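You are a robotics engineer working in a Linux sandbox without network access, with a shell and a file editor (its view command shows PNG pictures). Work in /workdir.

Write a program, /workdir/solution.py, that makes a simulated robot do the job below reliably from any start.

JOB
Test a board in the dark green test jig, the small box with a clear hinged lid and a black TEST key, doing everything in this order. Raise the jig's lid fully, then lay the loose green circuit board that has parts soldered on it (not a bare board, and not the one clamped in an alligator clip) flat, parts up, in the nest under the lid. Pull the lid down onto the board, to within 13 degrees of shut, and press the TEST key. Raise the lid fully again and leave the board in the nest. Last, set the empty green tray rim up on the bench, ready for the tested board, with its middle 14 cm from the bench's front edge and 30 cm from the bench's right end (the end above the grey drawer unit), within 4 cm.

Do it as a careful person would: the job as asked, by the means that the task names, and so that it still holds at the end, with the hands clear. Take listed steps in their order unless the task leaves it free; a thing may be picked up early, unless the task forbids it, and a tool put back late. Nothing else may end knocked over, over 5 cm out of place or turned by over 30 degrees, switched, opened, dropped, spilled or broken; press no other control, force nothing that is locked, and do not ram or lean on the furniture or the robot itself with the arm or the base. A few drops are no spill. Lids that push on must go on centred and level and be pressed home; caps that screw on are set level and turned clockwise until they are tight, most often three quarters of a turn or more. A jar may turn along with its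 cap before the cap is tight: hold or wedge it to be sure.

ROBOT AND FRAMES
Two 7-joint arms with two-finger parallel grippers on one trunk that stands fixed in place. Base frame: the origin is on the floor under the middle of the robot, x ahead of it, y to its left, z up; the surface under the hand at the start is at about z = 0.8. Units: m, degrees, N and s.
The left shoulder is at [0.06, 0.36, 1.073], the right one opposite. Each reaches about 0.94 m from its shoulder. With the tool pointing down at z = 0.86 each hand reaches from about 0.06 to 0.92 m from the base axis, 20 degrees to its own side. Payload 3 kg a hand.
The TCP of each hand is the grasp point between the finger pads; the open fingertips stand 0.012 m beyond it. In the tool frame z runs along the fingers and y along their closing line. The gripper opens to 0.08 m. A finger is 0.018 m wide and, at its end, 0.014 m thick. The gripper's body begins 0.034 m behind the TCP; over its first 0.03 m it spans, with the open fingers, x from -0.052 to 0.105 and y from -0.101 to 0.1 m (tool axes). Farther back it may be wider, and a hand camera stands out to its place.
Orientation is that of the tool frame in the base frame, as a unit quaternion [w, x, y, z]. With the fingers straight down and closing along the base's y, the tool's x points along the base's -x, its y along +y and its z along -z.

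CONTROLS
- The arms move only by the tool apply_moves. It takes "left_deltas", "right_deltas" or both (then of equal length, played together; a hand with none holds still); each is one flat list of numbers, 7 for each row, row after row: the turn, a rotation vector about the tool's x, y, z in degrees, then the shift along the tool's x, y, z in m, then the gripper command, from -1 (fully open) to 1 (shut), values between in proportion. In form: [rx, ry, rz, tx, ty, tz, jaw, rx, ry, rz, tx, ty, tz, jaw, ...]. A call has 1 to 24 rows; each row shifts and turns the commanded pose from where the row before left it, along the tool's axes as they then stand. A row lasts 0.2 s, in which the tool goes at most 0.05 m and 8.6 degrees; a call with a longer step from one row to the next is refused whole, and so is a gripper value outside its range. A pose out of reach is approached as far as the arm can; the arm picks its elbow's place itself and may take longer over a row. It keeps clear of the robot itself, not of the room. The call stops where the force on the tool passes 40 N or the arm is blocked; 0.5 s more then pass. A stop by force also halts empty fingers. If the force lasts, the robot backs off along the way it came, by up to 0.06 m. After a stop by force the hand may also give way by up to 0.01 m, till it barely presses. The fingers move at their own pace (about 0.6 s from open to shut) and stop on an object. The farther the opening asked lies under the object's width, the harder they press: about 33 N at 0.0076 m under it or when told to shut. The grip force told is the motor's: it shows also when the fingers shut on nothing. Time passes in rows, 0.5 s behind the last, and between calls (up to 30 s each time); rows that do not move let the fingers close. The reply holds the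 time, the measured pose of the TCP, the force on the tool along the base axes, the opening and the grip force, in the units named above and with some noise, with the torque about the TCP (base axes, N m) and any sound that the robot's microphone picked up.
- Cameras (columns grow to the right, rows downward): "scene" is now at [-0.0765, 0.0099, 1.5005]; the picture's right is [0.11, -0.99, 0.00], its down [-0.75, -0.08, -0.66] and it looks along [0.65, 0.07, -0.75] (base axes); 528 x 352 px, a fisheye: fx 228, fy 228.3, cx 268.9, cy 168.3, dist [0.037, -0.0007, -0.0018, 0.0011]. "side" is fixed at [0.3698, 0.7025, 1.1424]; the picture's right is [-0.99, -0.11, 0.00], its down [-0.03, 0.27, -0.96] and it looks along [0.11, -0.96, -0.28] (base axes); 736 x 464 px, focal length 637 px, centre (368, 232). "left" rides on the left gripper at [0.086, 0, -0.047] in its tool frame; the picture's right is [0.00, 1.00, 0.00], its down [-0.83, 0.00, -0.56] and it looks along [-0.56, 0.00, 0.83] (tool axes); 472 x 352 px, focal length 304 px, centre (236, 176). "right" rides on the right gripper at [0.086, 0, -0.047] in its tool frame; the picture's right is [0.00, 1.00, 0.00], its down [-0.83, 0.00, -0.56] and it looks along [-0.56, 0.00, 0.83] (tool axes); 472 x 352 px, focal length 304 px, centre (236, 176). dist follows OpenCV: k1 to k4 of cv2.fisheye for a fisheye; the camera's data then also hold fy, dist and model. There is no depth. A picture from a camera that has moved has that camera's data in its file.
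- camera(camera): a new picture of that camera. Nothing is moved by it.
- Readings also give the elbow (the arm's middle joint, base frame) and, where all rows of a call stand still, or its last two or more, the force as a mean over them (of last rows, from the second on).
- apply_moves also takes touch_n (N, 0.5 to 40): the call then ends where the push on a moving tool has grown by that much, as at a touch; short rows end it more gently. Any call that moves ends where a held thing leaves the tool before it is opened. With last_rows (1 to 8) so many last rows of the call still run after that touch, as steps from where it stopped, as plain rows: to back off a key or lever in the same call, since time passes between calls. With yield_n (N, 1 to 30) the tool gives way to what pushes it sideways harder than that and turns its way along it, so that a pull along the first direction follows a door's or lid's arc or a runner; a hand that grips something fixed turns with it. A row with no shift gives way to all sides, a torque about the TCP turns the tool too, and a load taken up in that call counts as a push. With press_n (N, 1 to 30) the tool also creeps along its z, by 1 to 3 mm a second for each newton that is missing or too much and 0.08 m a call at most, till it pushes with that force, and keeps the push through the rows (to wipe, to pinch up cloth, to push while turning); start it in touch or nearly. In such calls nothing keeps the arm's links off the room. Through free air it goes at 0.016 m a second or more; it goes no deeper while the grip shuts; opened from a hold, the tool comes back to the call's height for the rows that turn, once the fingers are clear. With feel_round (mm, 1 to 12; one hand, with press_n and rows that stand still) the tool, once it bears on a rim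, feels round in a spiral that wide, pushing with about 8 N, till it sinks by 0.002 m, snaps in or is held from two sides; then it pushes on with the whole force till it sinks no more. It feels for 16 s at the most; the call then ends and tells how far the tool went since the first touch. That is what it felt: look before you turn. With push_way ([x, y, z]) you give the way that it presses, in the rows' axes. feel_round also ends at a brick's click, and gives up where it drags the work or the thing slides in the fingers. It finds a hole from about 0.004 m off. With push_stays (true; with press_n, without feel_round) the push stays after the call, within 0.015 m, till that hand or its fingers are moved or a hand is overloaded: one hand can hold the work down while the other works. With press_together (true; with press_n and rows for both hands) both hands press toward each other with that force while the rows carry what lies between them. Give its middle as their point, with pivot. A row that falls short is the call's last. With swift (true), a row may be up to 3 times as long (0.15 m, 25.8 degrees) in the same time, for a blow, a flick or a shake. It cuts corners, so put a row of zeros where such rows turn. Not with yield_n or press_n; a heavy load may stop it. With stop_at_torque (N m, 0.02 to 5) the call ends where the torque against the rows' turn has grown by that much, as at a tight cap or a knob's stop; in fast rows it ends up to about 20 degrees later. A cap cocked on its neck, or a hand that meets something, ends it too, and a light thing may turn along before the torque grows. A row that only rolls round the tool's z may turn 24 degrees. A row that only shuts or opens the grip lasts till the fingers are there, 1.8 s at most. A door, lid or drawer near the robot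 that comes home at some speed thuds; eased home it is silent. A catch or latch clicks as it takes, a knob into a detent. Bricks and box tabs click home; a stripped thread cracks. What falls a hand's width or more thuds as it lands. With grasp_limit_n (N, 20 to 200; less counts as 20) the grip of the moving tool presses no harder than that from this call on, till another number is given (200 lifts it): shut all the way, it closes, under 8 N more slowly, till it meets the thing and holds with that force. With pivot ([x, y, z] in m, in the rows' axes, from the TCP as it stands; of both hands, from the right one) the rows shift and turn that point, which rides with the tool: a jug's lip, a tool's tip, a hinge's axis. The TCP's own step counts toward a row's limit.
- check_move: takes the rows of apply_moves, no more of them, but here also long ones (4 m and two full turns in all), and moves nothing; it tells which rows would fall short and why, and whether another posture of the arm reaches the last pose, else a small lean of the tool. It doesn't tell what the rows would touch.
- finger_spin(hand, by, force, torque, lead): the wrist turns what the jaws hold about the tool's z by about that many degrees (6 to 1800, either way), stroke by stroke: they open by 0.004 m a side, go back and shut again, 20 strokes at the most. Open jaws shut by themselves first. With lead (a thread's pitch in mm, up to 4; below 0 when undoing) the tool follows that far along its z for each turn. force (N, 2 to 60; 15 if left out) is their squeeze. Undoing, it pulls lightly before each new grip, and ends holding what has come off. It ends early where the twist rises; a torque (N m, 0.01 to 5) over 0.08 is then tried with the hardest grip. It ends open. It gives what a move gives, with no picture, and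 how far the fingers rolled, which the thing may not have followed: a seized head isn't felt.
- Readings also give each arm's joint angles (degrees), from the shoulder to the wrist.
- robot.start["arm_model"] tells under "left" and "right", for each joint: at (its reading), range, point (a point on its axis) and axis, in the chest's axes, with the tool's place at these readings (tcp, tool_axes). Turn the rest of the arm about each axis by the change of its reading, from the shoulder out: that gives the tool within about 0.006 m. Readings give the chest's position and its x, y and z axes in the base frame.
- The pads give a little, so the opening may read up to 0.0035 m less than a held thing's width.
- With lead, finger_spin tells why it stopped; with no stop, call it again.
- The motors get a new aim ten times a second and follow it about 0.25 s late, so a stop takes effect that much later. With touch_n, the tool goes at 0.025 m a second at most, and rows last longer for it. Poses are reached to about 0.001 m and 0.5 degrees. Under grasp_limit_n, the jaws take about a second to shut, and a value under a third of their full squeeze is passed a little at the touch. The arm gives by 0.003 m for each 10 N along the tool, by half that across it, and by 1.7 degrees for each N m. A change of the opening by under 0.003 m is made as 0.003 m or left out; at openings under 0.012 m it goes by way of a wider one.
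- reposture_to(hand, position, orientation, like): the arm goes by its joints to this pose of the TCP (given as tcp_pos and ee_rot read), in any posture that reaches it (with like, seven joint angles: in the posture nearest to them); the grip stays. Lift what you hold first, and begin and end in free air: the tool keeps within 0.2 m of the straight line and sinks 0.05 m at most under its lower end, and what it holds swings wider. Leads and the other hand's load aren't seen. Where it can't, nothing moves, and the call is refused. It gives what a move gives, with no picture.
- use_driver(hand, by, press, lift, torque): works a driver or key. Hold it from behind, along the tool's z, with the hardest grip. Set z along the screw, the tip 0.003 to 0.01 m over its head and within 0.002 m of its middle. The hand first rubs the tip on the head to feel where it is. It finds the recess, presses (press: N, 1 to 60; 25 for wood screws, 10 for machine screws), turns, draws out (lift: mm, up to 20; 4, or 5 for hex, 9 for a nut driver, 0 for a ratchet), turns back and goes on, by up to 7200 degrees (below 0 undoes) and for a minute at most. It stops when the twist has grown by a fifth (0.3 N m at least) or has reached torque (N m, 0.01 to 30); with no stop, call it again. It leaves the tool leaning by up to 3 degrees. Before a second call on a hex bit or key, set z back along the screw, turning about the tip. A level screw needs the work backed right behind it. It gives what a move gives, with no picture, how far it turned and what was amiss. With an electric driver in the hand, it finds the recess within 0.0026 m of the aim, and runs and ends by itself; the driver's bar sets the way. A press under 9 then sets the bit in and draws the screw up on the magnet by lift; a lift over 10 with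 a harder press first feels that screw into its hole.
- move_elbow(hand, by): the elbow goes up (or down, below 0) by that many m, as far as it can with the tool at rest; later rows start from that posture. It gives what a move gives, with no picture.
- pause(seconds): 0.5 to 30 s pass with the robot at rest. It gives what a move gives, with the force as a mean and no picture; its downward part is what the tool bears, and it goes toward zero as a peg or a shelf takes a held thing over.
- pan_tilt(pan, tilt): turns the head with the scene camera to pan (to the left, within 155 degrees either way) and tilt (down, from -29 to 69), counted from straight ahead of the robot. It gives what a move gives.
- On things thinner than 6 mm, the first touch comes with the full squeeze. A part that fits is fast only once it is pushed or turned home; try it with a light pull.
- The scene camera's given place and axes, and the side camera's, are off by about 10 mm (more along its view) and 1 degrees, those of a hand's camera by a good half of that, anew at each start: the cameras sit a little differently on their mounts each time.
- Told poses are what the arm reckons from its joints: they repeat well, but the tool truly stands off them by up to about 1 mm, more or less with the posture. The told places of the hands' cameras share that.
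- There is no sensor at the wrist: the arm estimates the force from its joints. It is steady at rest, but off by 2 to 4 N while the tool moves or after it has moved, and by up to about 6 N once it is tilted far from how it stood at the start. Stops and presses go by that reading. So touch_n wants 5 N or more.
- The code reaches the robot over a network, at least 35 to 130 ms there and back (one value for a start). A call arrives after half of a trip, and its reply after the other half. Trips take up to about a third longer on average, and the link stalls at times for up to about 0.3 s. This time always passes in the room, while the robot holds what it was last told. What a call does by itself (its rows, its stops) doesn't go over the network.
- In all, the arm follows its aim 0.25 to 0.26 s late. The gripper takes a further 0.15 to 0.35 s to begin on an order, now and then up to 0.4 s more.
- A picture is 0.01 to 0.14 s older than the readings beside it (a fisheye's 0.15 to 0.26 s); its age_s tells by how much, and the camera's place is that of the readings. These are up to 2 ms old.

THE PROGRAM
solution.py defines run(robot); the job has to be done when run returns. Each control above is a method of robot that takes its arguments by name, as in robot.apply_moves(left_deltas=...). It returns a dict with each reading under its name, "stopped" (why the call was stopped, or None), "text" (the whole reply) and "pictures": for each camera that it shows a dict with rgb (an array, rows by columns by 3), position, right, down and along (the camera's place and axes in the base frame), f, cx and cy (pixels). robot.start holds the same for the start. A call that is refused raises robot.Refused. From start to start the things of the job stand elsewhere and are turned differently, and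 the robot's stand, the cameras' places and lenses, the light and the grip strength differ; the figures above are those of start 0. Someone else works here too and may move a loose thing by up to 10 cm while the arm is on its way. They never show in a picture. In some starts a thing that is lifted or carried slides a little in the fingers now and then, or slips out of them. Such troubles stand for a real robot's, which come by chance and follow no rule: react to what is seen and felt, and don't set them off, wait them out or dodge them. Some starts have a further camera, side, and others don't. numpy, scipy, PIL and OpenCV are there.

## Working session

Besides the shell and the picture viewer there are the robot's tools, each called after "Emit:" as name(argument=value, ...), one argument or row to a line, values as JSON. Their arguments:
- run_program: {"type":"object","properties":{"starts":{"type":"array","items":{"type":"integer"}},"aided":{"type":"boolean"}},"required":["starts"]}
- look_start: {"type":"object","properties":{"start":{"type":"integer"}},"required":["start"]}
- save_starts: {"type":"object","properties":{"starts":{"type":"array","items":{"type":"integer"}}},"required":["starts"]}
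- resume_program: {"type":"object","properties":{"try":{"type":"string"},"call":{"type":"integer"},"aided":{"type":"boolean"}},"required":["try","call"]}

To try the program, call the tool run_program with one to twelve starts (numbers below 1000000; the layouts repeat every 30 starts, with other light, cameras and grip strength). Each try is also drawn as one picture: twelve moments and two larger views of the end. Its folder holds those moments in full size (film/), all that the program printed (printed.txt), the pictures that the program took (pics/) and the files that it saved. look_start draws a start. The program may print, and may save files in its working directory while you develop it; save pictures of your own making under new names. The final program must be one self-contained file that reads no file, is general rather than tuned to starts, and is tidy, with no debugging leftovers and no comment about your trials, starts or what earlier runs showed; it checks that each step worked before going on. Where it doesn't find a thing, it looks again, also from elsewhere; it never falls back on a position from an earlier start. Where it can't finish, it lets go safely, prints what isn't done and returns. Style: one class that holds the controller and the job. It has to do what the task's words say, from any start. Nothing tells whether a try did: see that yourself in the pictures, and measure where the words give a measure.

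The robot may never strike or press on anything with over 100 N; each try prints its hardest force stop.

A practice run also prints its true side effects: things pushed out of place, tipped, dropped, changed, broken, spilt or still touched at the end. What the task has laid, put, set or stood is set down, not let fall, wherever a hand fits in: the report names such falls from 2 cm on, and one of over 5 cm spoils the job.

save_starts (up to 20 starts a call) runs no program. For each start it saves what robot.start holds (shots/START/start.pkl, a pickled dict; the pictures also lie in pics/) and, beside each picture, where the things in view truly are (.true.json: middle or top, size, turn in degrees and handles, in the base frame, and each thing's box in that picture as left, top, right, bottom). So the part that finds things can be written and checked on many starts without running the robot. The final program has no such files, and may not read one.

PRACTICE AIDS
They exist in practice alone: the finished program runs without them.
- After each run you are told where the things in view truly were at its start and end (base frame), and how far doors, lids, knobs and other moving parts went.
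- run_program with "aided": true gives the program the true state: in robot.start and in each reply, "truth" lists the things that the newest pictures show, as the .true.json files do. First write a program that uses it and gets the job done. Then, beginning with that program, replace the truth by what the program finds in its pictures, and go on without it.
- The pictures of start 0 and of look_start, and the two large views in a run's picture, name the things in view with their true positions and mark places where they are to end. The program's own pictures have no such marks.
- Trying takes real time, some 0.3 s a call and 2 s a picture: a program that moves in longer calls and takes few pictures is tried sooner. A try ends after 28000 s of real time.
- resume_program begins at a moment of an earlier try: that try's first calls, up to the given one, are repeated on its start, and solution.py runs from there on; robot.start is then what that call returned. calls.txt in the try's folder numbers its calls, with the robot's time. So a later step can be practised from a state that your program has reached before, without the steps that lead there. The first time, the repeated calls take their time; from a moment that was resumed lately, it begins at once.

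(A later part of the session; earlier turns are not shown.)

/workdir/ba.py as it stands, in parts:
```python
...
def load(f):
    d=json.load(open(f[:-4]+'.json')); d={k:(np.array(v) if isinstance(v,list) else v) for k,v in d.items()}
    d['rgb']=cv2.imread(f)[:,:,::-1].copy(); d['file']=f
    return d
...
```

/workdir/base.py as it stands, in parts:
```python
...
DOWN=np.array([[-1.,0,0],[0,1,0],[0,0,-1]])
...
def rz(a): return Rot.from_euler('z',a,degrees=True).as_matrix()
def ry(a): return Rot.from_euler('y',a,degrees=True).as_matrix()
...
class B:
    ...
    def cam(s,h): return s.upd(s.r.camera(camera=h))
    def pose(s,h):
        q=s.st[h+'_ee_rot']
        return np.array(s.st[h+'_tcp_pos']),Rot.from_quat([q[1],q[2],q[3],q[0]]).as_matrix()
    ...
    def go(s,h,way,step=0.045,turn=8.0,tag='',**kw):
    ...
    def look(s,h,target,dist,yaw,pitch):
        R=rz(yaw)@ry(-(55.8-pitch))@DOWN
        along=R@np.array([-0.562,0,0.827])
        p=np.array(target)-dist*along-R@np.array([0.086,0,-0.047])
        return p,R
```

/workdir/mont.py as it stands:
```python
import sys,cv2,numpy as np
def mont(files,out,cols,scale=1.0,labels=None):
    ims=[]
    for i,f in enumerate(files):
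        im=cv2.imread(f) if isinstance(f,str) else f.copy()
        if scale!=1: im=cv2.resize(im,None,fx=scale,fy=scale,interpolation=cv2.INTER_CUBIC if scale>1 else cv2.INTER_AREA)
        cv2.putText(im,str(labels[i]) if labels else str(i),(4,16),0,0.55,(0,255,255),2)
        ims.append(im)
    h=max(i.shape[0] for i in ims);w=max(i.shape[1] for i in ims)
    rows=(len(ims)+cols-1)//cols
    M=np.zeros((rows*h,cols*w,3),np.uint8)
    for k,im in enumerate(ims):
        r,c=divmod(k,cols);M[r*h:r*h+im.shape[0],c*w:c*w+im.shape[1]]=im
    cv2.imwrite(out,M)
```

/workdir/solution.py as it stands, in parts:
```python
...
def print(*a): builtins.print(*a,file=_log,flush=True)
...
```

View /workdir/v/a.png

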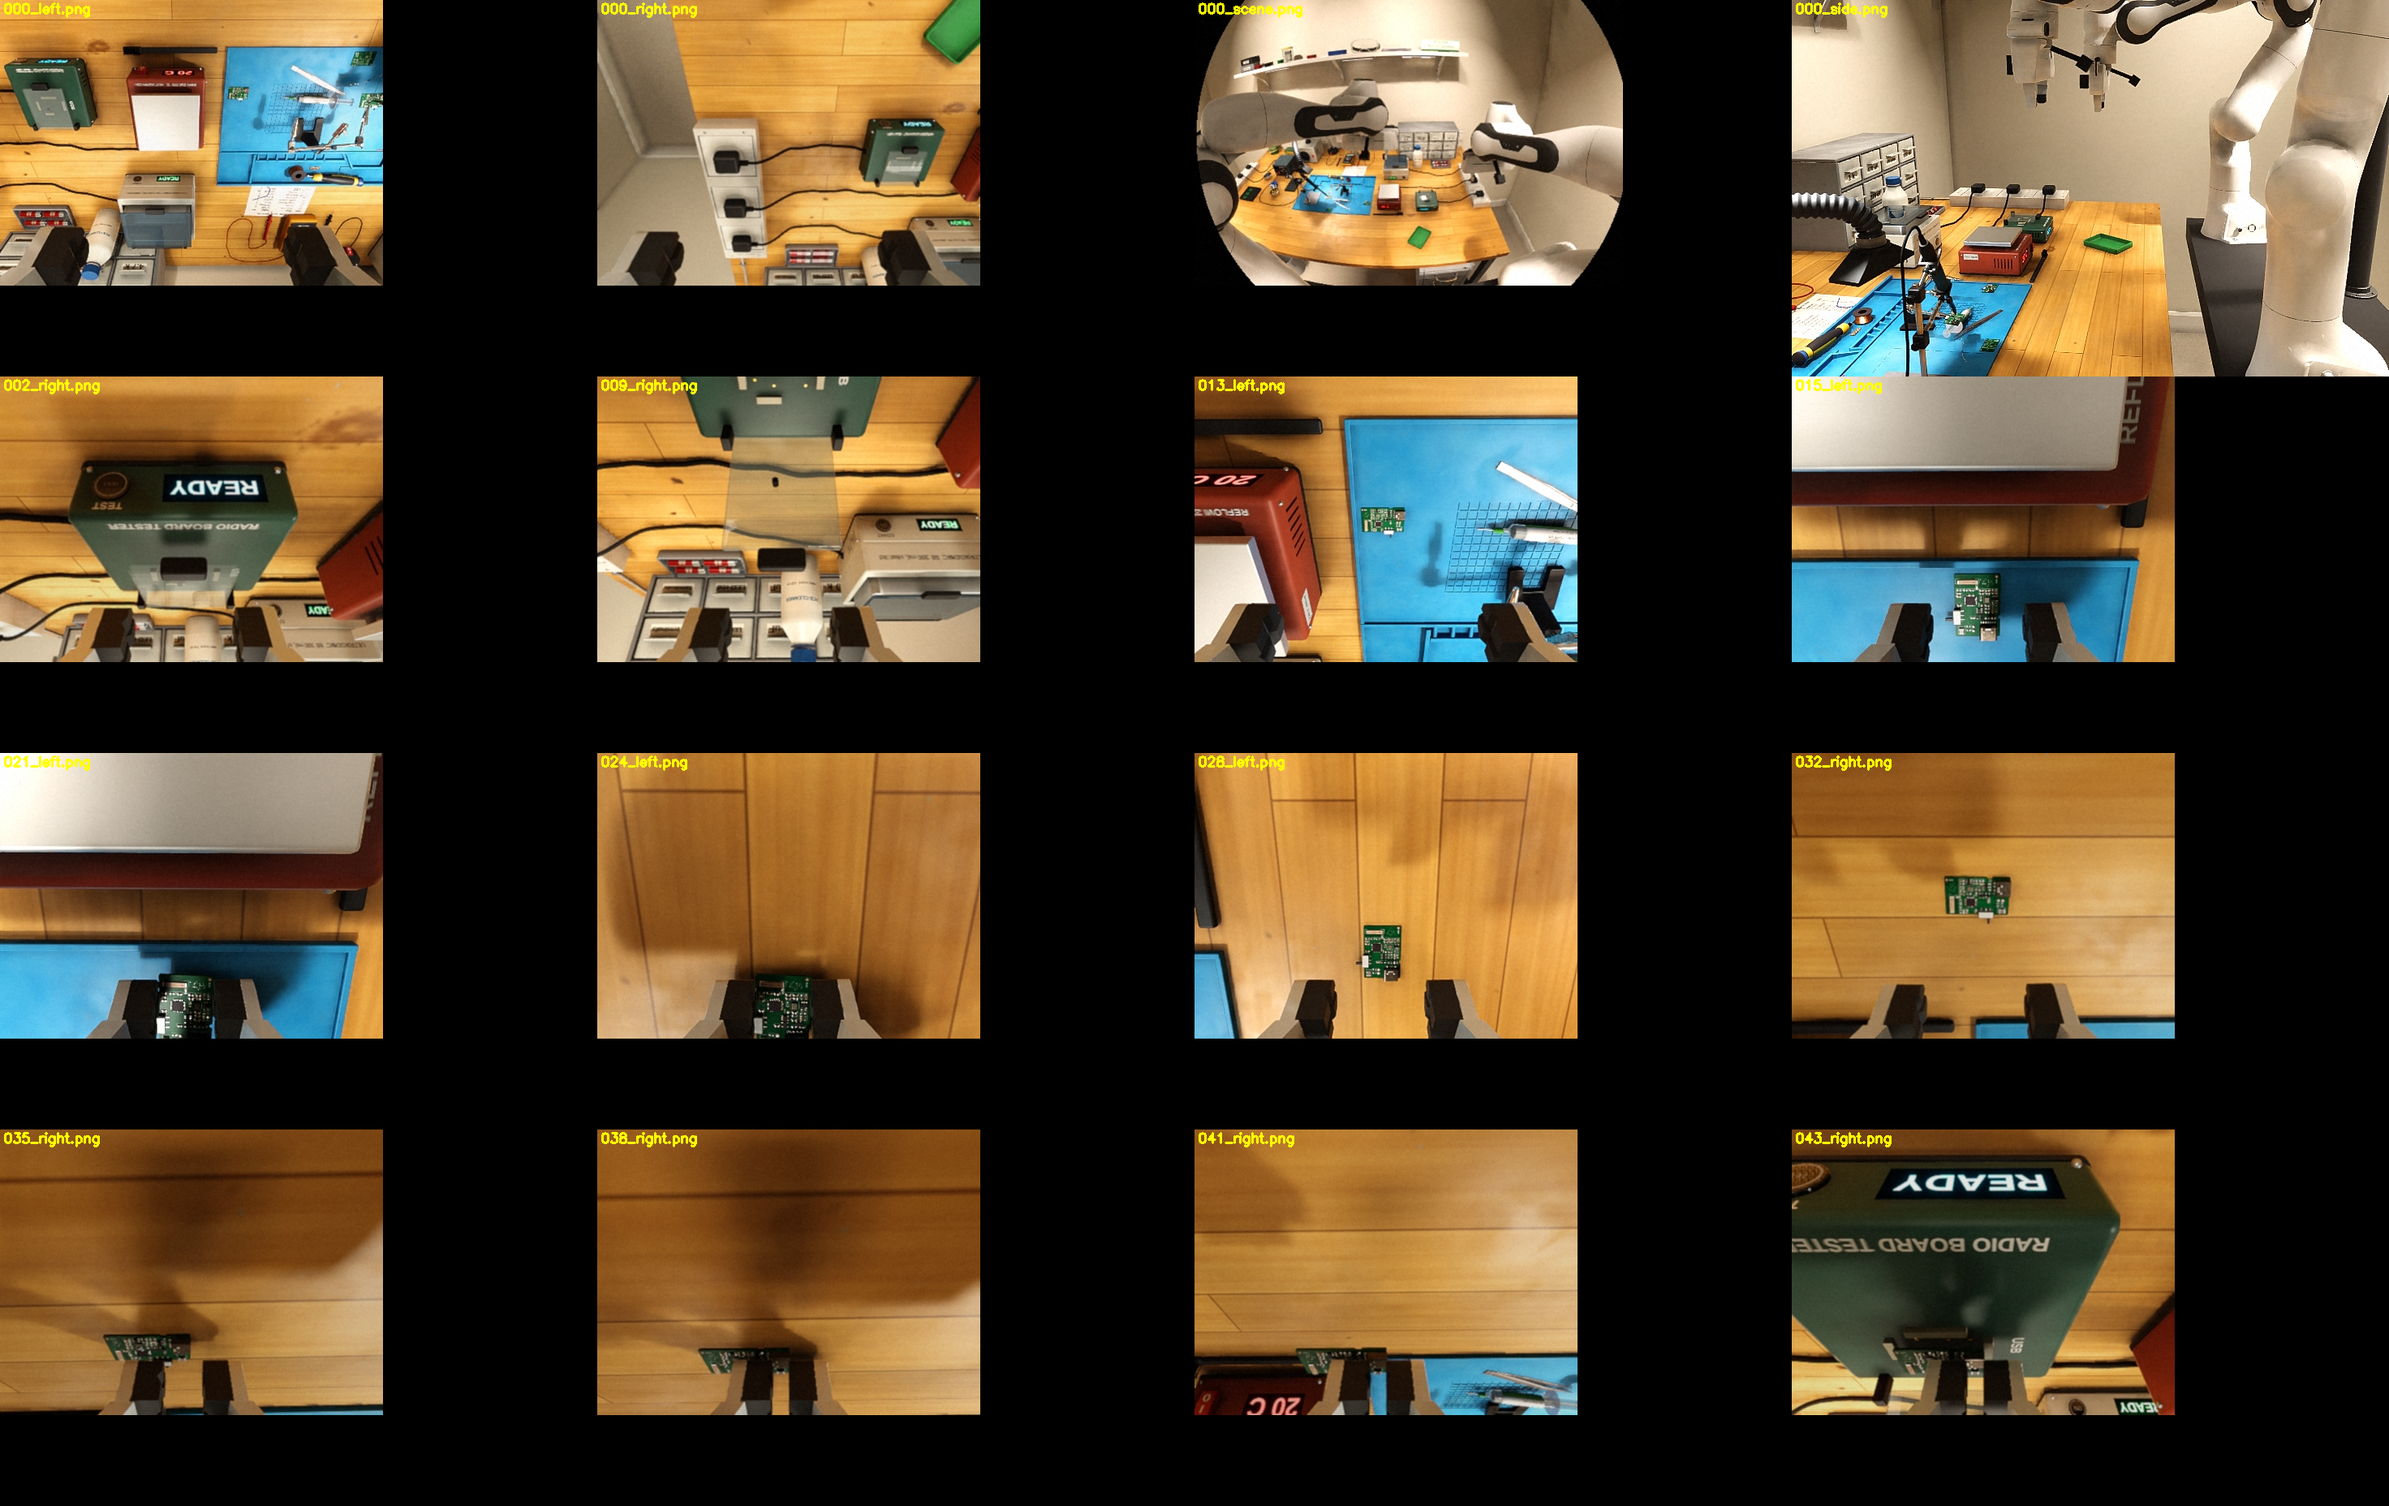

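```bash
cd /workdir; python - <<'E'
import cv2,glob,numpy as np
from mont import mont
ims=[];lab=[]
for s in (4,5,6,9):
    d=glob.glob(f'runs/010_start{s}')[0]
    fs=sorted(glob.glob(d+'/pics/*right.png'))
    f=[x for x in fs if int(x.split('/')[-1][:3])>=30][0]
    im=cv2.imread(f)[250:,100:380]
    im=(255*(im/255.)**0.6).astype(np.uint8)
    ims.append(im);lab.append(s)
mont(ims,'v/a.png',2,3.5,lab)
E
```

```text
(no output)
```

View /workdir/v/a.png

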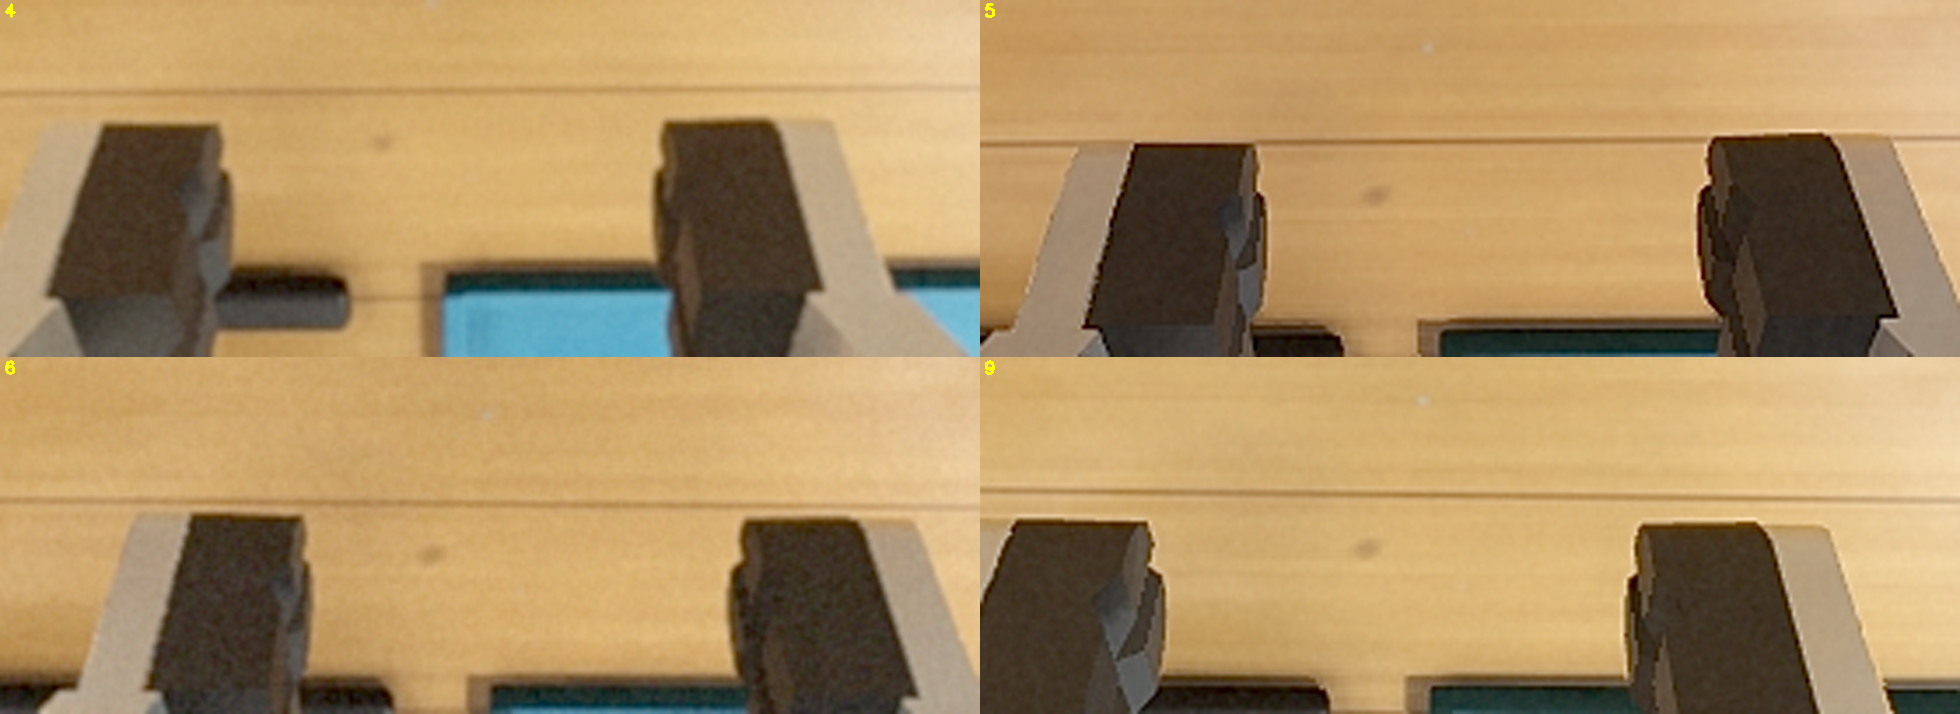

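```bash
cd /workdir; python - <<'E'
import pickle,json,glob,numpy as np
np.set_printoptions(precision=3,suppress=True,linewidth=200)
L=[];R=[]
for s in range(30):
    st=pickle.load(open(f'shots/{s}/start.pkl','rb'))
    L.append(st['left_tcp_pos']+st['left_ee_rot']+st['left_joint angles']);R.append(st['right_tcp_pos']+st['right_ee_rot']+st['right_joint angles'])
L=np.array(L);R=np.array(R)
print(L.min(0),L.max(0),R.min(0),R.max(0),sep='\n')
st=pickle.load(open('shots/0/start.pkl','rb'))
for h in('left','right'): print(h,[j['range'] for j in st['arm_model'][h]['joints']] if 'joints' in st['arm_model'][h] else st['arm_model'][h])
print({k:v for k,v in st['pictures']['left'].items() if k!='rgb'})
seen={}
for f in glob.glob('shots/0/pics/*.true.json'):
    d=json.load(open(f)); d=d if isinstance(d,list) else d.get('things',d)
    for t in d: seen[t['name']]=t
for n,t in seen.items():
    z=t.get('foot_top_z',[0,0])[1]
    if z>0.845: print(n,t.get('centre',t.get('top')),t.get('size'),t.get('foot_top_z'))
E
python - <<'E'
import sys; sys.path.insert(0,'/workdir')
from mont import mont
mont([f'/workdir/shots/{s}/pics/000_scene.png' for s in (1,2,7,11,14,17,20,23,28)],'/workdir/v/a.png',3,1.2,[1,2,7,11,14,17,20,23,28])
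E
```

```text
[  0.334   0.035   1.063  -0.001  -0.001   1.     -0.001   6.8   -24.4     3.7    94.     -1.3    59.8    11.3  ]
[  0.665   0.253   1.161   0.001   0.001   1.      0.001  40.1    12.7     8.4   136.1     3.7    75.     46.6  ]
[  0.423  -0.414   1.064  -0.001  -0.001   1.     -0.001  -7.3   -33.9    -0.9   105.2    -0.2    58.9    -6.9  ]
[  0.621  -0.225   1.162   0.001   0.001   1.      0.001   8.      0.2     9.    150.      3.3    74.6    14.6  ]
left {'at': [20.19, 9.57, 4.92, 97.59, -0.81, 72.87, 25.35], 'range': [[-164.0, 164.0], [-99.0, 99.0], [-164.0, 164.0], [6.0, 174.0], [-164.0, 164.0], [-33.0, 179.0], [-209.0, 119.0]], 'point': [[0.06, 0.36, 0.0], [0.06, 0.36, 0.0], [0.1093, 0.3419, 0.3116], [0.1829, 0.3072, 0.2979], [0.5372, 0.1412, 0.2637], [0.5372, 0.1412, 0.2637], [0.6168, 0.1035, 0.1567]], 'axis': [[0.0, 0.0, -1.0], [0.3452, 0.9385, 0.0], [-0.1561, 0.0574, -0.9861], [0.4232, 0.9059, -0.0142], [-0.8641, 0.4083, 0.2944], [0.427, 0.9042, -0.0008], [0.0003, 0.0007, 1.0]], 'slides': [False, False, False, False, False, False, False], 'tcp': [0.6167, 0.1035, 0.0567], 'tool_axes': [[-1.0, -0.0013, 0.0003], [-0.0013, 1.0, -0.0007], [-0.0003, -0.0007, -1.0]]}
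right {'at': [3.79, -16.51, 3.81, 131.18, 1.15, 65.37, 6.91], 'range': [[-164.0, 164.0], [-99.0, 99.0], [-164.0, 164.0], [6.0, 174.0], [-164.0, 164.0], [-33.0, 179.0], [-209.0, 119.0]], 'point': [[0.06, -0.36, 0.0], [0.06, -0.36, 0.0], [-0.0296, -0.3659, 0.303], [0.0488, -0.3552, 0.3264], [0.4291, -0.3071, 0.2409], [0.4291, -0.3071, 0.2409], [0.5163, -0.2965, 0.1338]], 'axis': [[0.0, 0.0, 1.0], [-0.0662, 0.9978, 0.0], [-0.2835, -0.0188, 0.9588], [-0.1297, 0.9914, -0.0189], [0.9019, 0.11, -0.4178], [-0.1214, 0.9926, -0.0007], [-0.001, -0.0009, -1.0]], 'slides': [False, False, False, False, False, False, False], 'tcp': [0.5162, -0.2966, 0.0338], 'tool_axes': [[-1.0, -0.0011, 0.001], [-0.0011, 1.0, -0.0009], [-0.001, -0.0009, -1.0]]}
{'position': array([0.531, 0.104, 1.177]), 'right': array([-0.001,  1.   , -0.   ]), 'down': array([0.827, 0.001, 0.562]), 'along': array([ 0.562,  0.   , -0.827]), 'f': 304.5, 'cx': 236.0, 'cy': 176.0, 'age_s': 0.038}
reflow hot plate [0.66, 0.03, 0.836] [0.12, 0.13, 0.072] [0.8, 0.872]
board test jig plug [0.635, -0.438, 0.838] [0.036, 0.054, 0.043] [0.817, 0.86]
board test jig [0.635, -0.16, 0.827] [0.11, 0.11, 0.054] [0.8, 0.854]
soldering iron [0.627, 0.409, 0.939] [0.024, 0.024, 0.208] [0.847, 1.032]
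```

View /workdir/v/a.png

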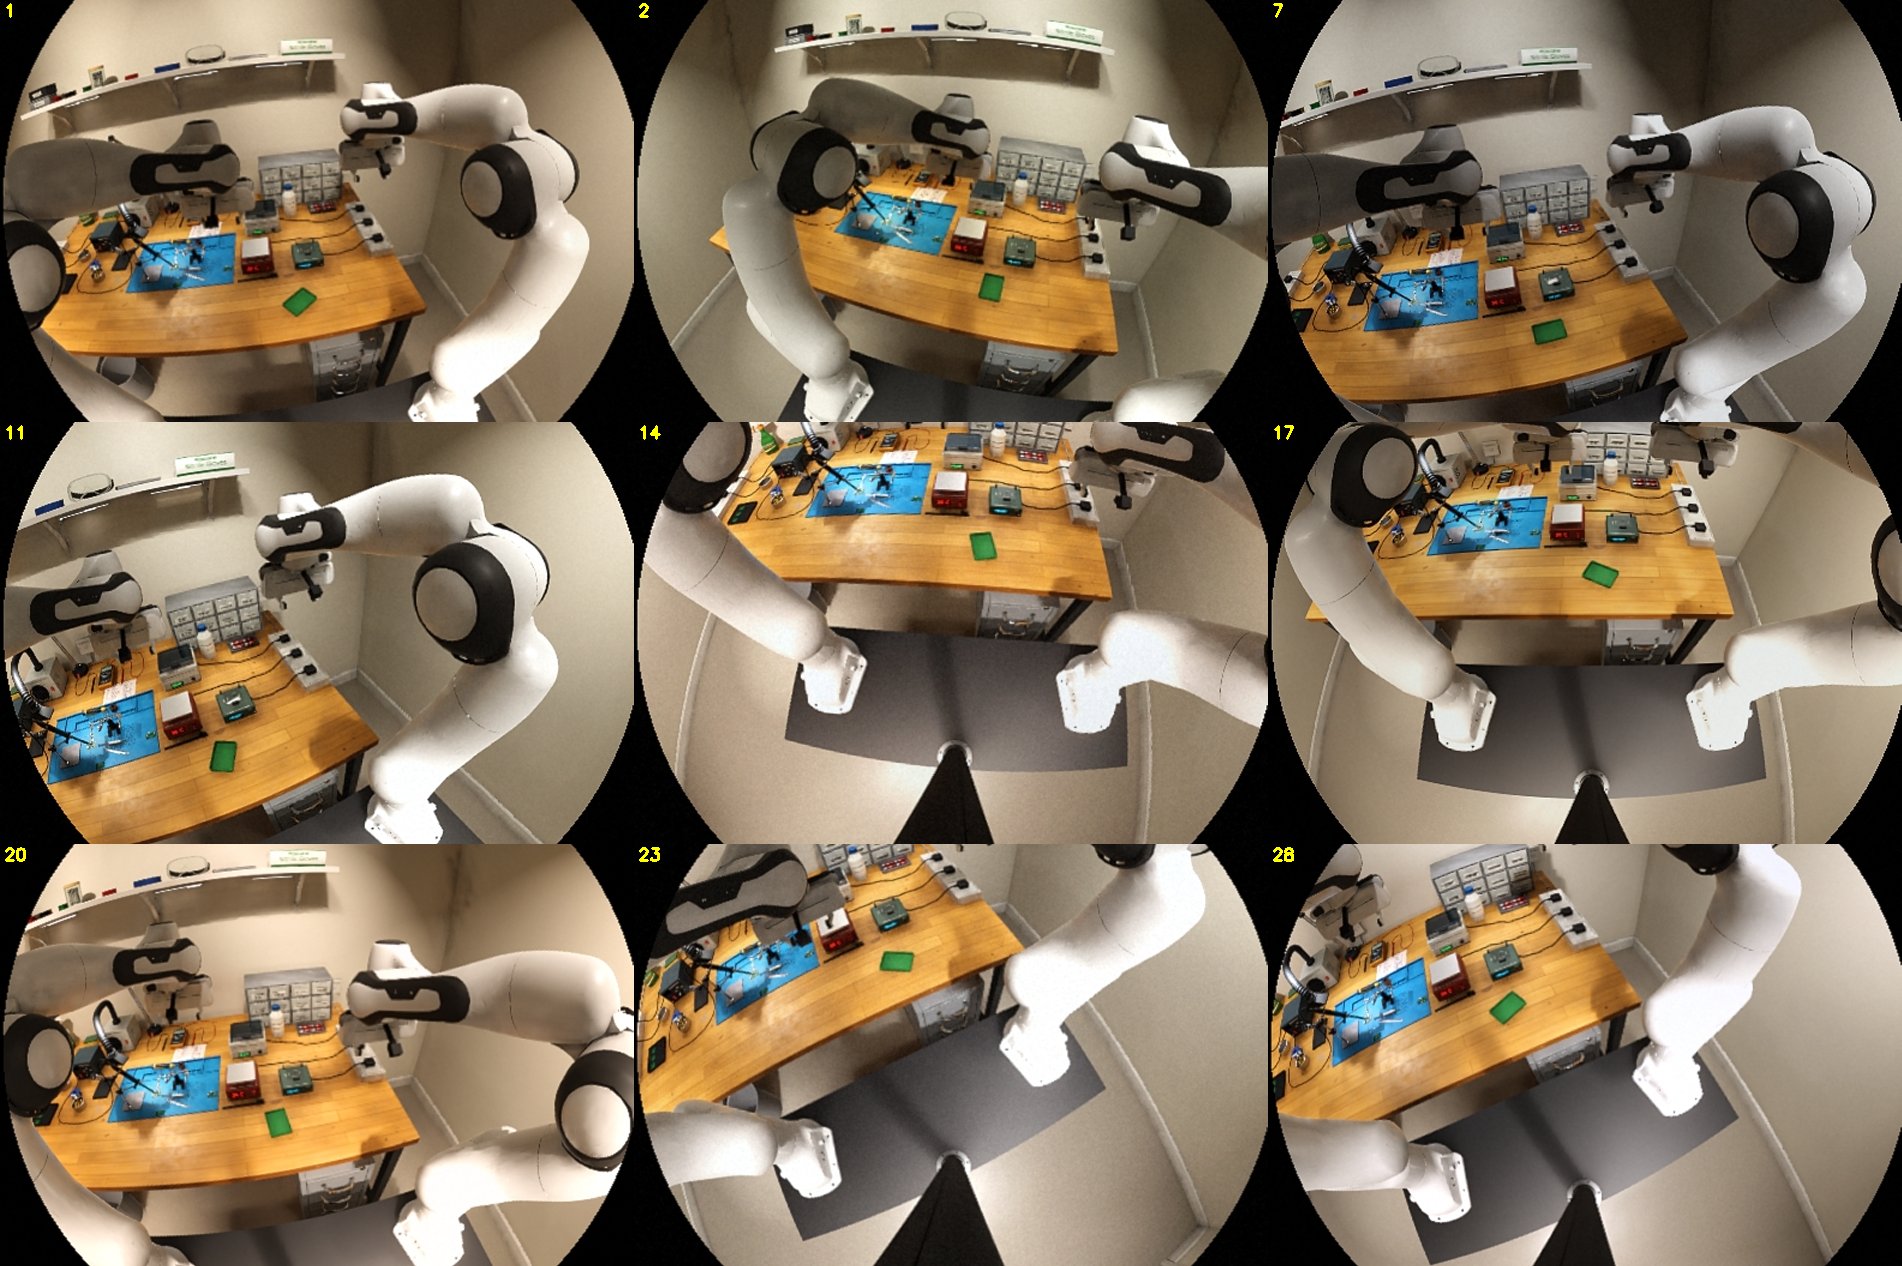

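```bash
cd /workdir; cat > exp.py <<'E'
import json,sys
def run(robot):
    sys.stdout=open('log.txt','w')
    try: run2(robot)
    finally: sys.stdout.flush(); sys.stdout=sys.__stdout__
def run2(robot):
    b=B(robot)
    T=lambda n:b.truth[n]
    idx=[]
    def rep(h,tag,*names):
        r=b.cam(h)
        p=r['pictures'][h]
        idx.append(dict(tag=tag,hand=h,pic={k:(np.array(v) if k not in('f','cx','cy','age_s') else v) for k,v in p.items()},pose=b.pose(h),opening=b.st[h+'_opening'],truth=dict(b.truth)))
        import pickle; pickle.dump(idx,open('data.pkl','wb'))
        for n in names:
            t=T(n); print('   >',n,{k:v for k,v in t.items() if k in('centre','top','now','yaw','tilt','foot_top_z')})
    LID,BRD,NEST,TRAY='test jig lid','finished circuit board','test jig nest','green pass tray'
    def eye(h,e,yaw,pitch):
        R=rz(yaw)@ry(pitch-55.8)@DOWN
        return np.array(e)-R@np.array([0.086,0,-0.047]),R
    b.go('left',[eye('left',(0.36,0.36,1.14),0,70)]); rep('left','survey')
    for e,pt in (((0.30,-0.36,1.14),78),((0.45,-0.28,1.14),70),((0.36,-0.08,1.14),70),((0.5,-0.1,1.14),75)):
        b.go('right',[eye('right',e,0,pt)]); rep('right','survey')
    N=np.array(T(NEST)['top'])
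    for yaw,pt,d in ((0,56,0.2),(0,80,0.2),(50,60,0.22),(-50,60,0.22),(0,42,0.24)):
        b.go('right',[b.look('right',N,d,yaw,pt)]); rep('right','dance')
    h='right'
    RL=ry(-22)@DOWN
    grip=np.array([-0.004,0,0.008])
    def at(a): return np.array(T(LID)['pivot'])+ry(a)@np.array([-0.0765-0.001*a/100,0,0.003])-RL@grip
    def swing(a0,a1):
        up=np.array([-0.01,0,0.03])
        b.go('right',[(at(a0)+up,RL,0.04)]); rep('right','hover',LID)
        b.go('right',[(at(a0),RL)],step=0.01)
        b.grip('right',0.0228)
        b.go('right',[(at(a),RL) for a in np.linspace(a0,a1,21)[1:]],tag='arc')
        b.grip('right',0.04)
        b.go('right',[(at(a1)+up,RL)],step=0.02)
        rep('right','after',LID,NEST)
    b.go(h,[b.look(h,N+[-0.02,0,0],0.17,0,62)]); rep(h,'jigshut')
    swing(0,101)
    b.go(h,[b.look(h,N+[-0.02,0,0],0.17,0,62)]); rep(h,'jigopen',LID)
    b.go(h,[b.look(h,N+[-0.005,0,0],0.12,0,58)]); rep(h,'jigopen')
    b.go(h,[b.look(h,N+[-0.0,0,0.03],0.2,0,50)]); rep(h,'jigopen')
    b.go(h,[(b.cmd[h][0]+0.03*Z,RL)])
    swing(T(LID)['now'],3)
    b.go(h,[b.look(h,N+[-0.04,0,0],0.17,0,50)]); rep(h,'jigshut')
    K=np.array(T('test key')['handles'][0]); print(T('test key'))
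    R=ry(-12)@DOWN
    p=K-R@np.array([-0.009,0,0.012])
    b.go(h,[(p+[-0.02,0,0.05],R,0.0),(p+[-0.008,0,0.002],R)]); rep(h,'key')
    b.go(h,[(p+[-0.001,0,0.002],R),(p+[0.005,0,-0.003],R)],step=0.002,tag='press'); rep(h,'key','test key',NEST)
    b.go(h,[(p+[-0.02,0,0],R),(p+[-0.02,0,0.05],R,0.06)])
    b.go(h,[b.look(h,N+[-0.04,0,0],0.17,0,50)]); rep(h,'jigpressed','test key',NEST)
    swing(T(LID)['now'],101)
    W=T('workbench'); c=np.array([W['centre'][0]-0.45,W['centre'][1]-0.85,0.8])
    b.go(h,[(b.cmd[h][0]+[-0.1,0,0.1],DOWN,0.08),b.look(h,c+[0.06,0.08,0],0.33,0,85)]); rep(h,'corner')
    h='left'
    for e,pt in (((0.40,0.14,1.14),70),((0.52,0.25,1.14),75)):
        b.go(h,[eye(h,e,0,pt)]); rep(h,'survey')
    c=np.array(T(BRD)['centre'])
    for yaw,pt,d in ((0,85,0.33),(-50,58,0.38),(0,50,0.38),(55,65,0.33),(90,40,0.38),(90,70,0.22)):
        b.go(h,[b.look(h,c,d,yaw,pt)]); rep(h,'dance')
    r=robot.check_move(left_deltas=[0,0,170,0,0,0,-1, 0,0,100,0,0,0,-1, 0,0,0,-0.5,0,0,-1])
    print({k:v for k,v in r.items() if k!='pictures'})
    r=robot.check_move(left_deltas=[0,0,20,0,0,0,-1])
    print({k:v for k,v in r.items() if k!='pictures'})
E
cat base.py exp.py > solution.py
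```

```text
(no output)
```

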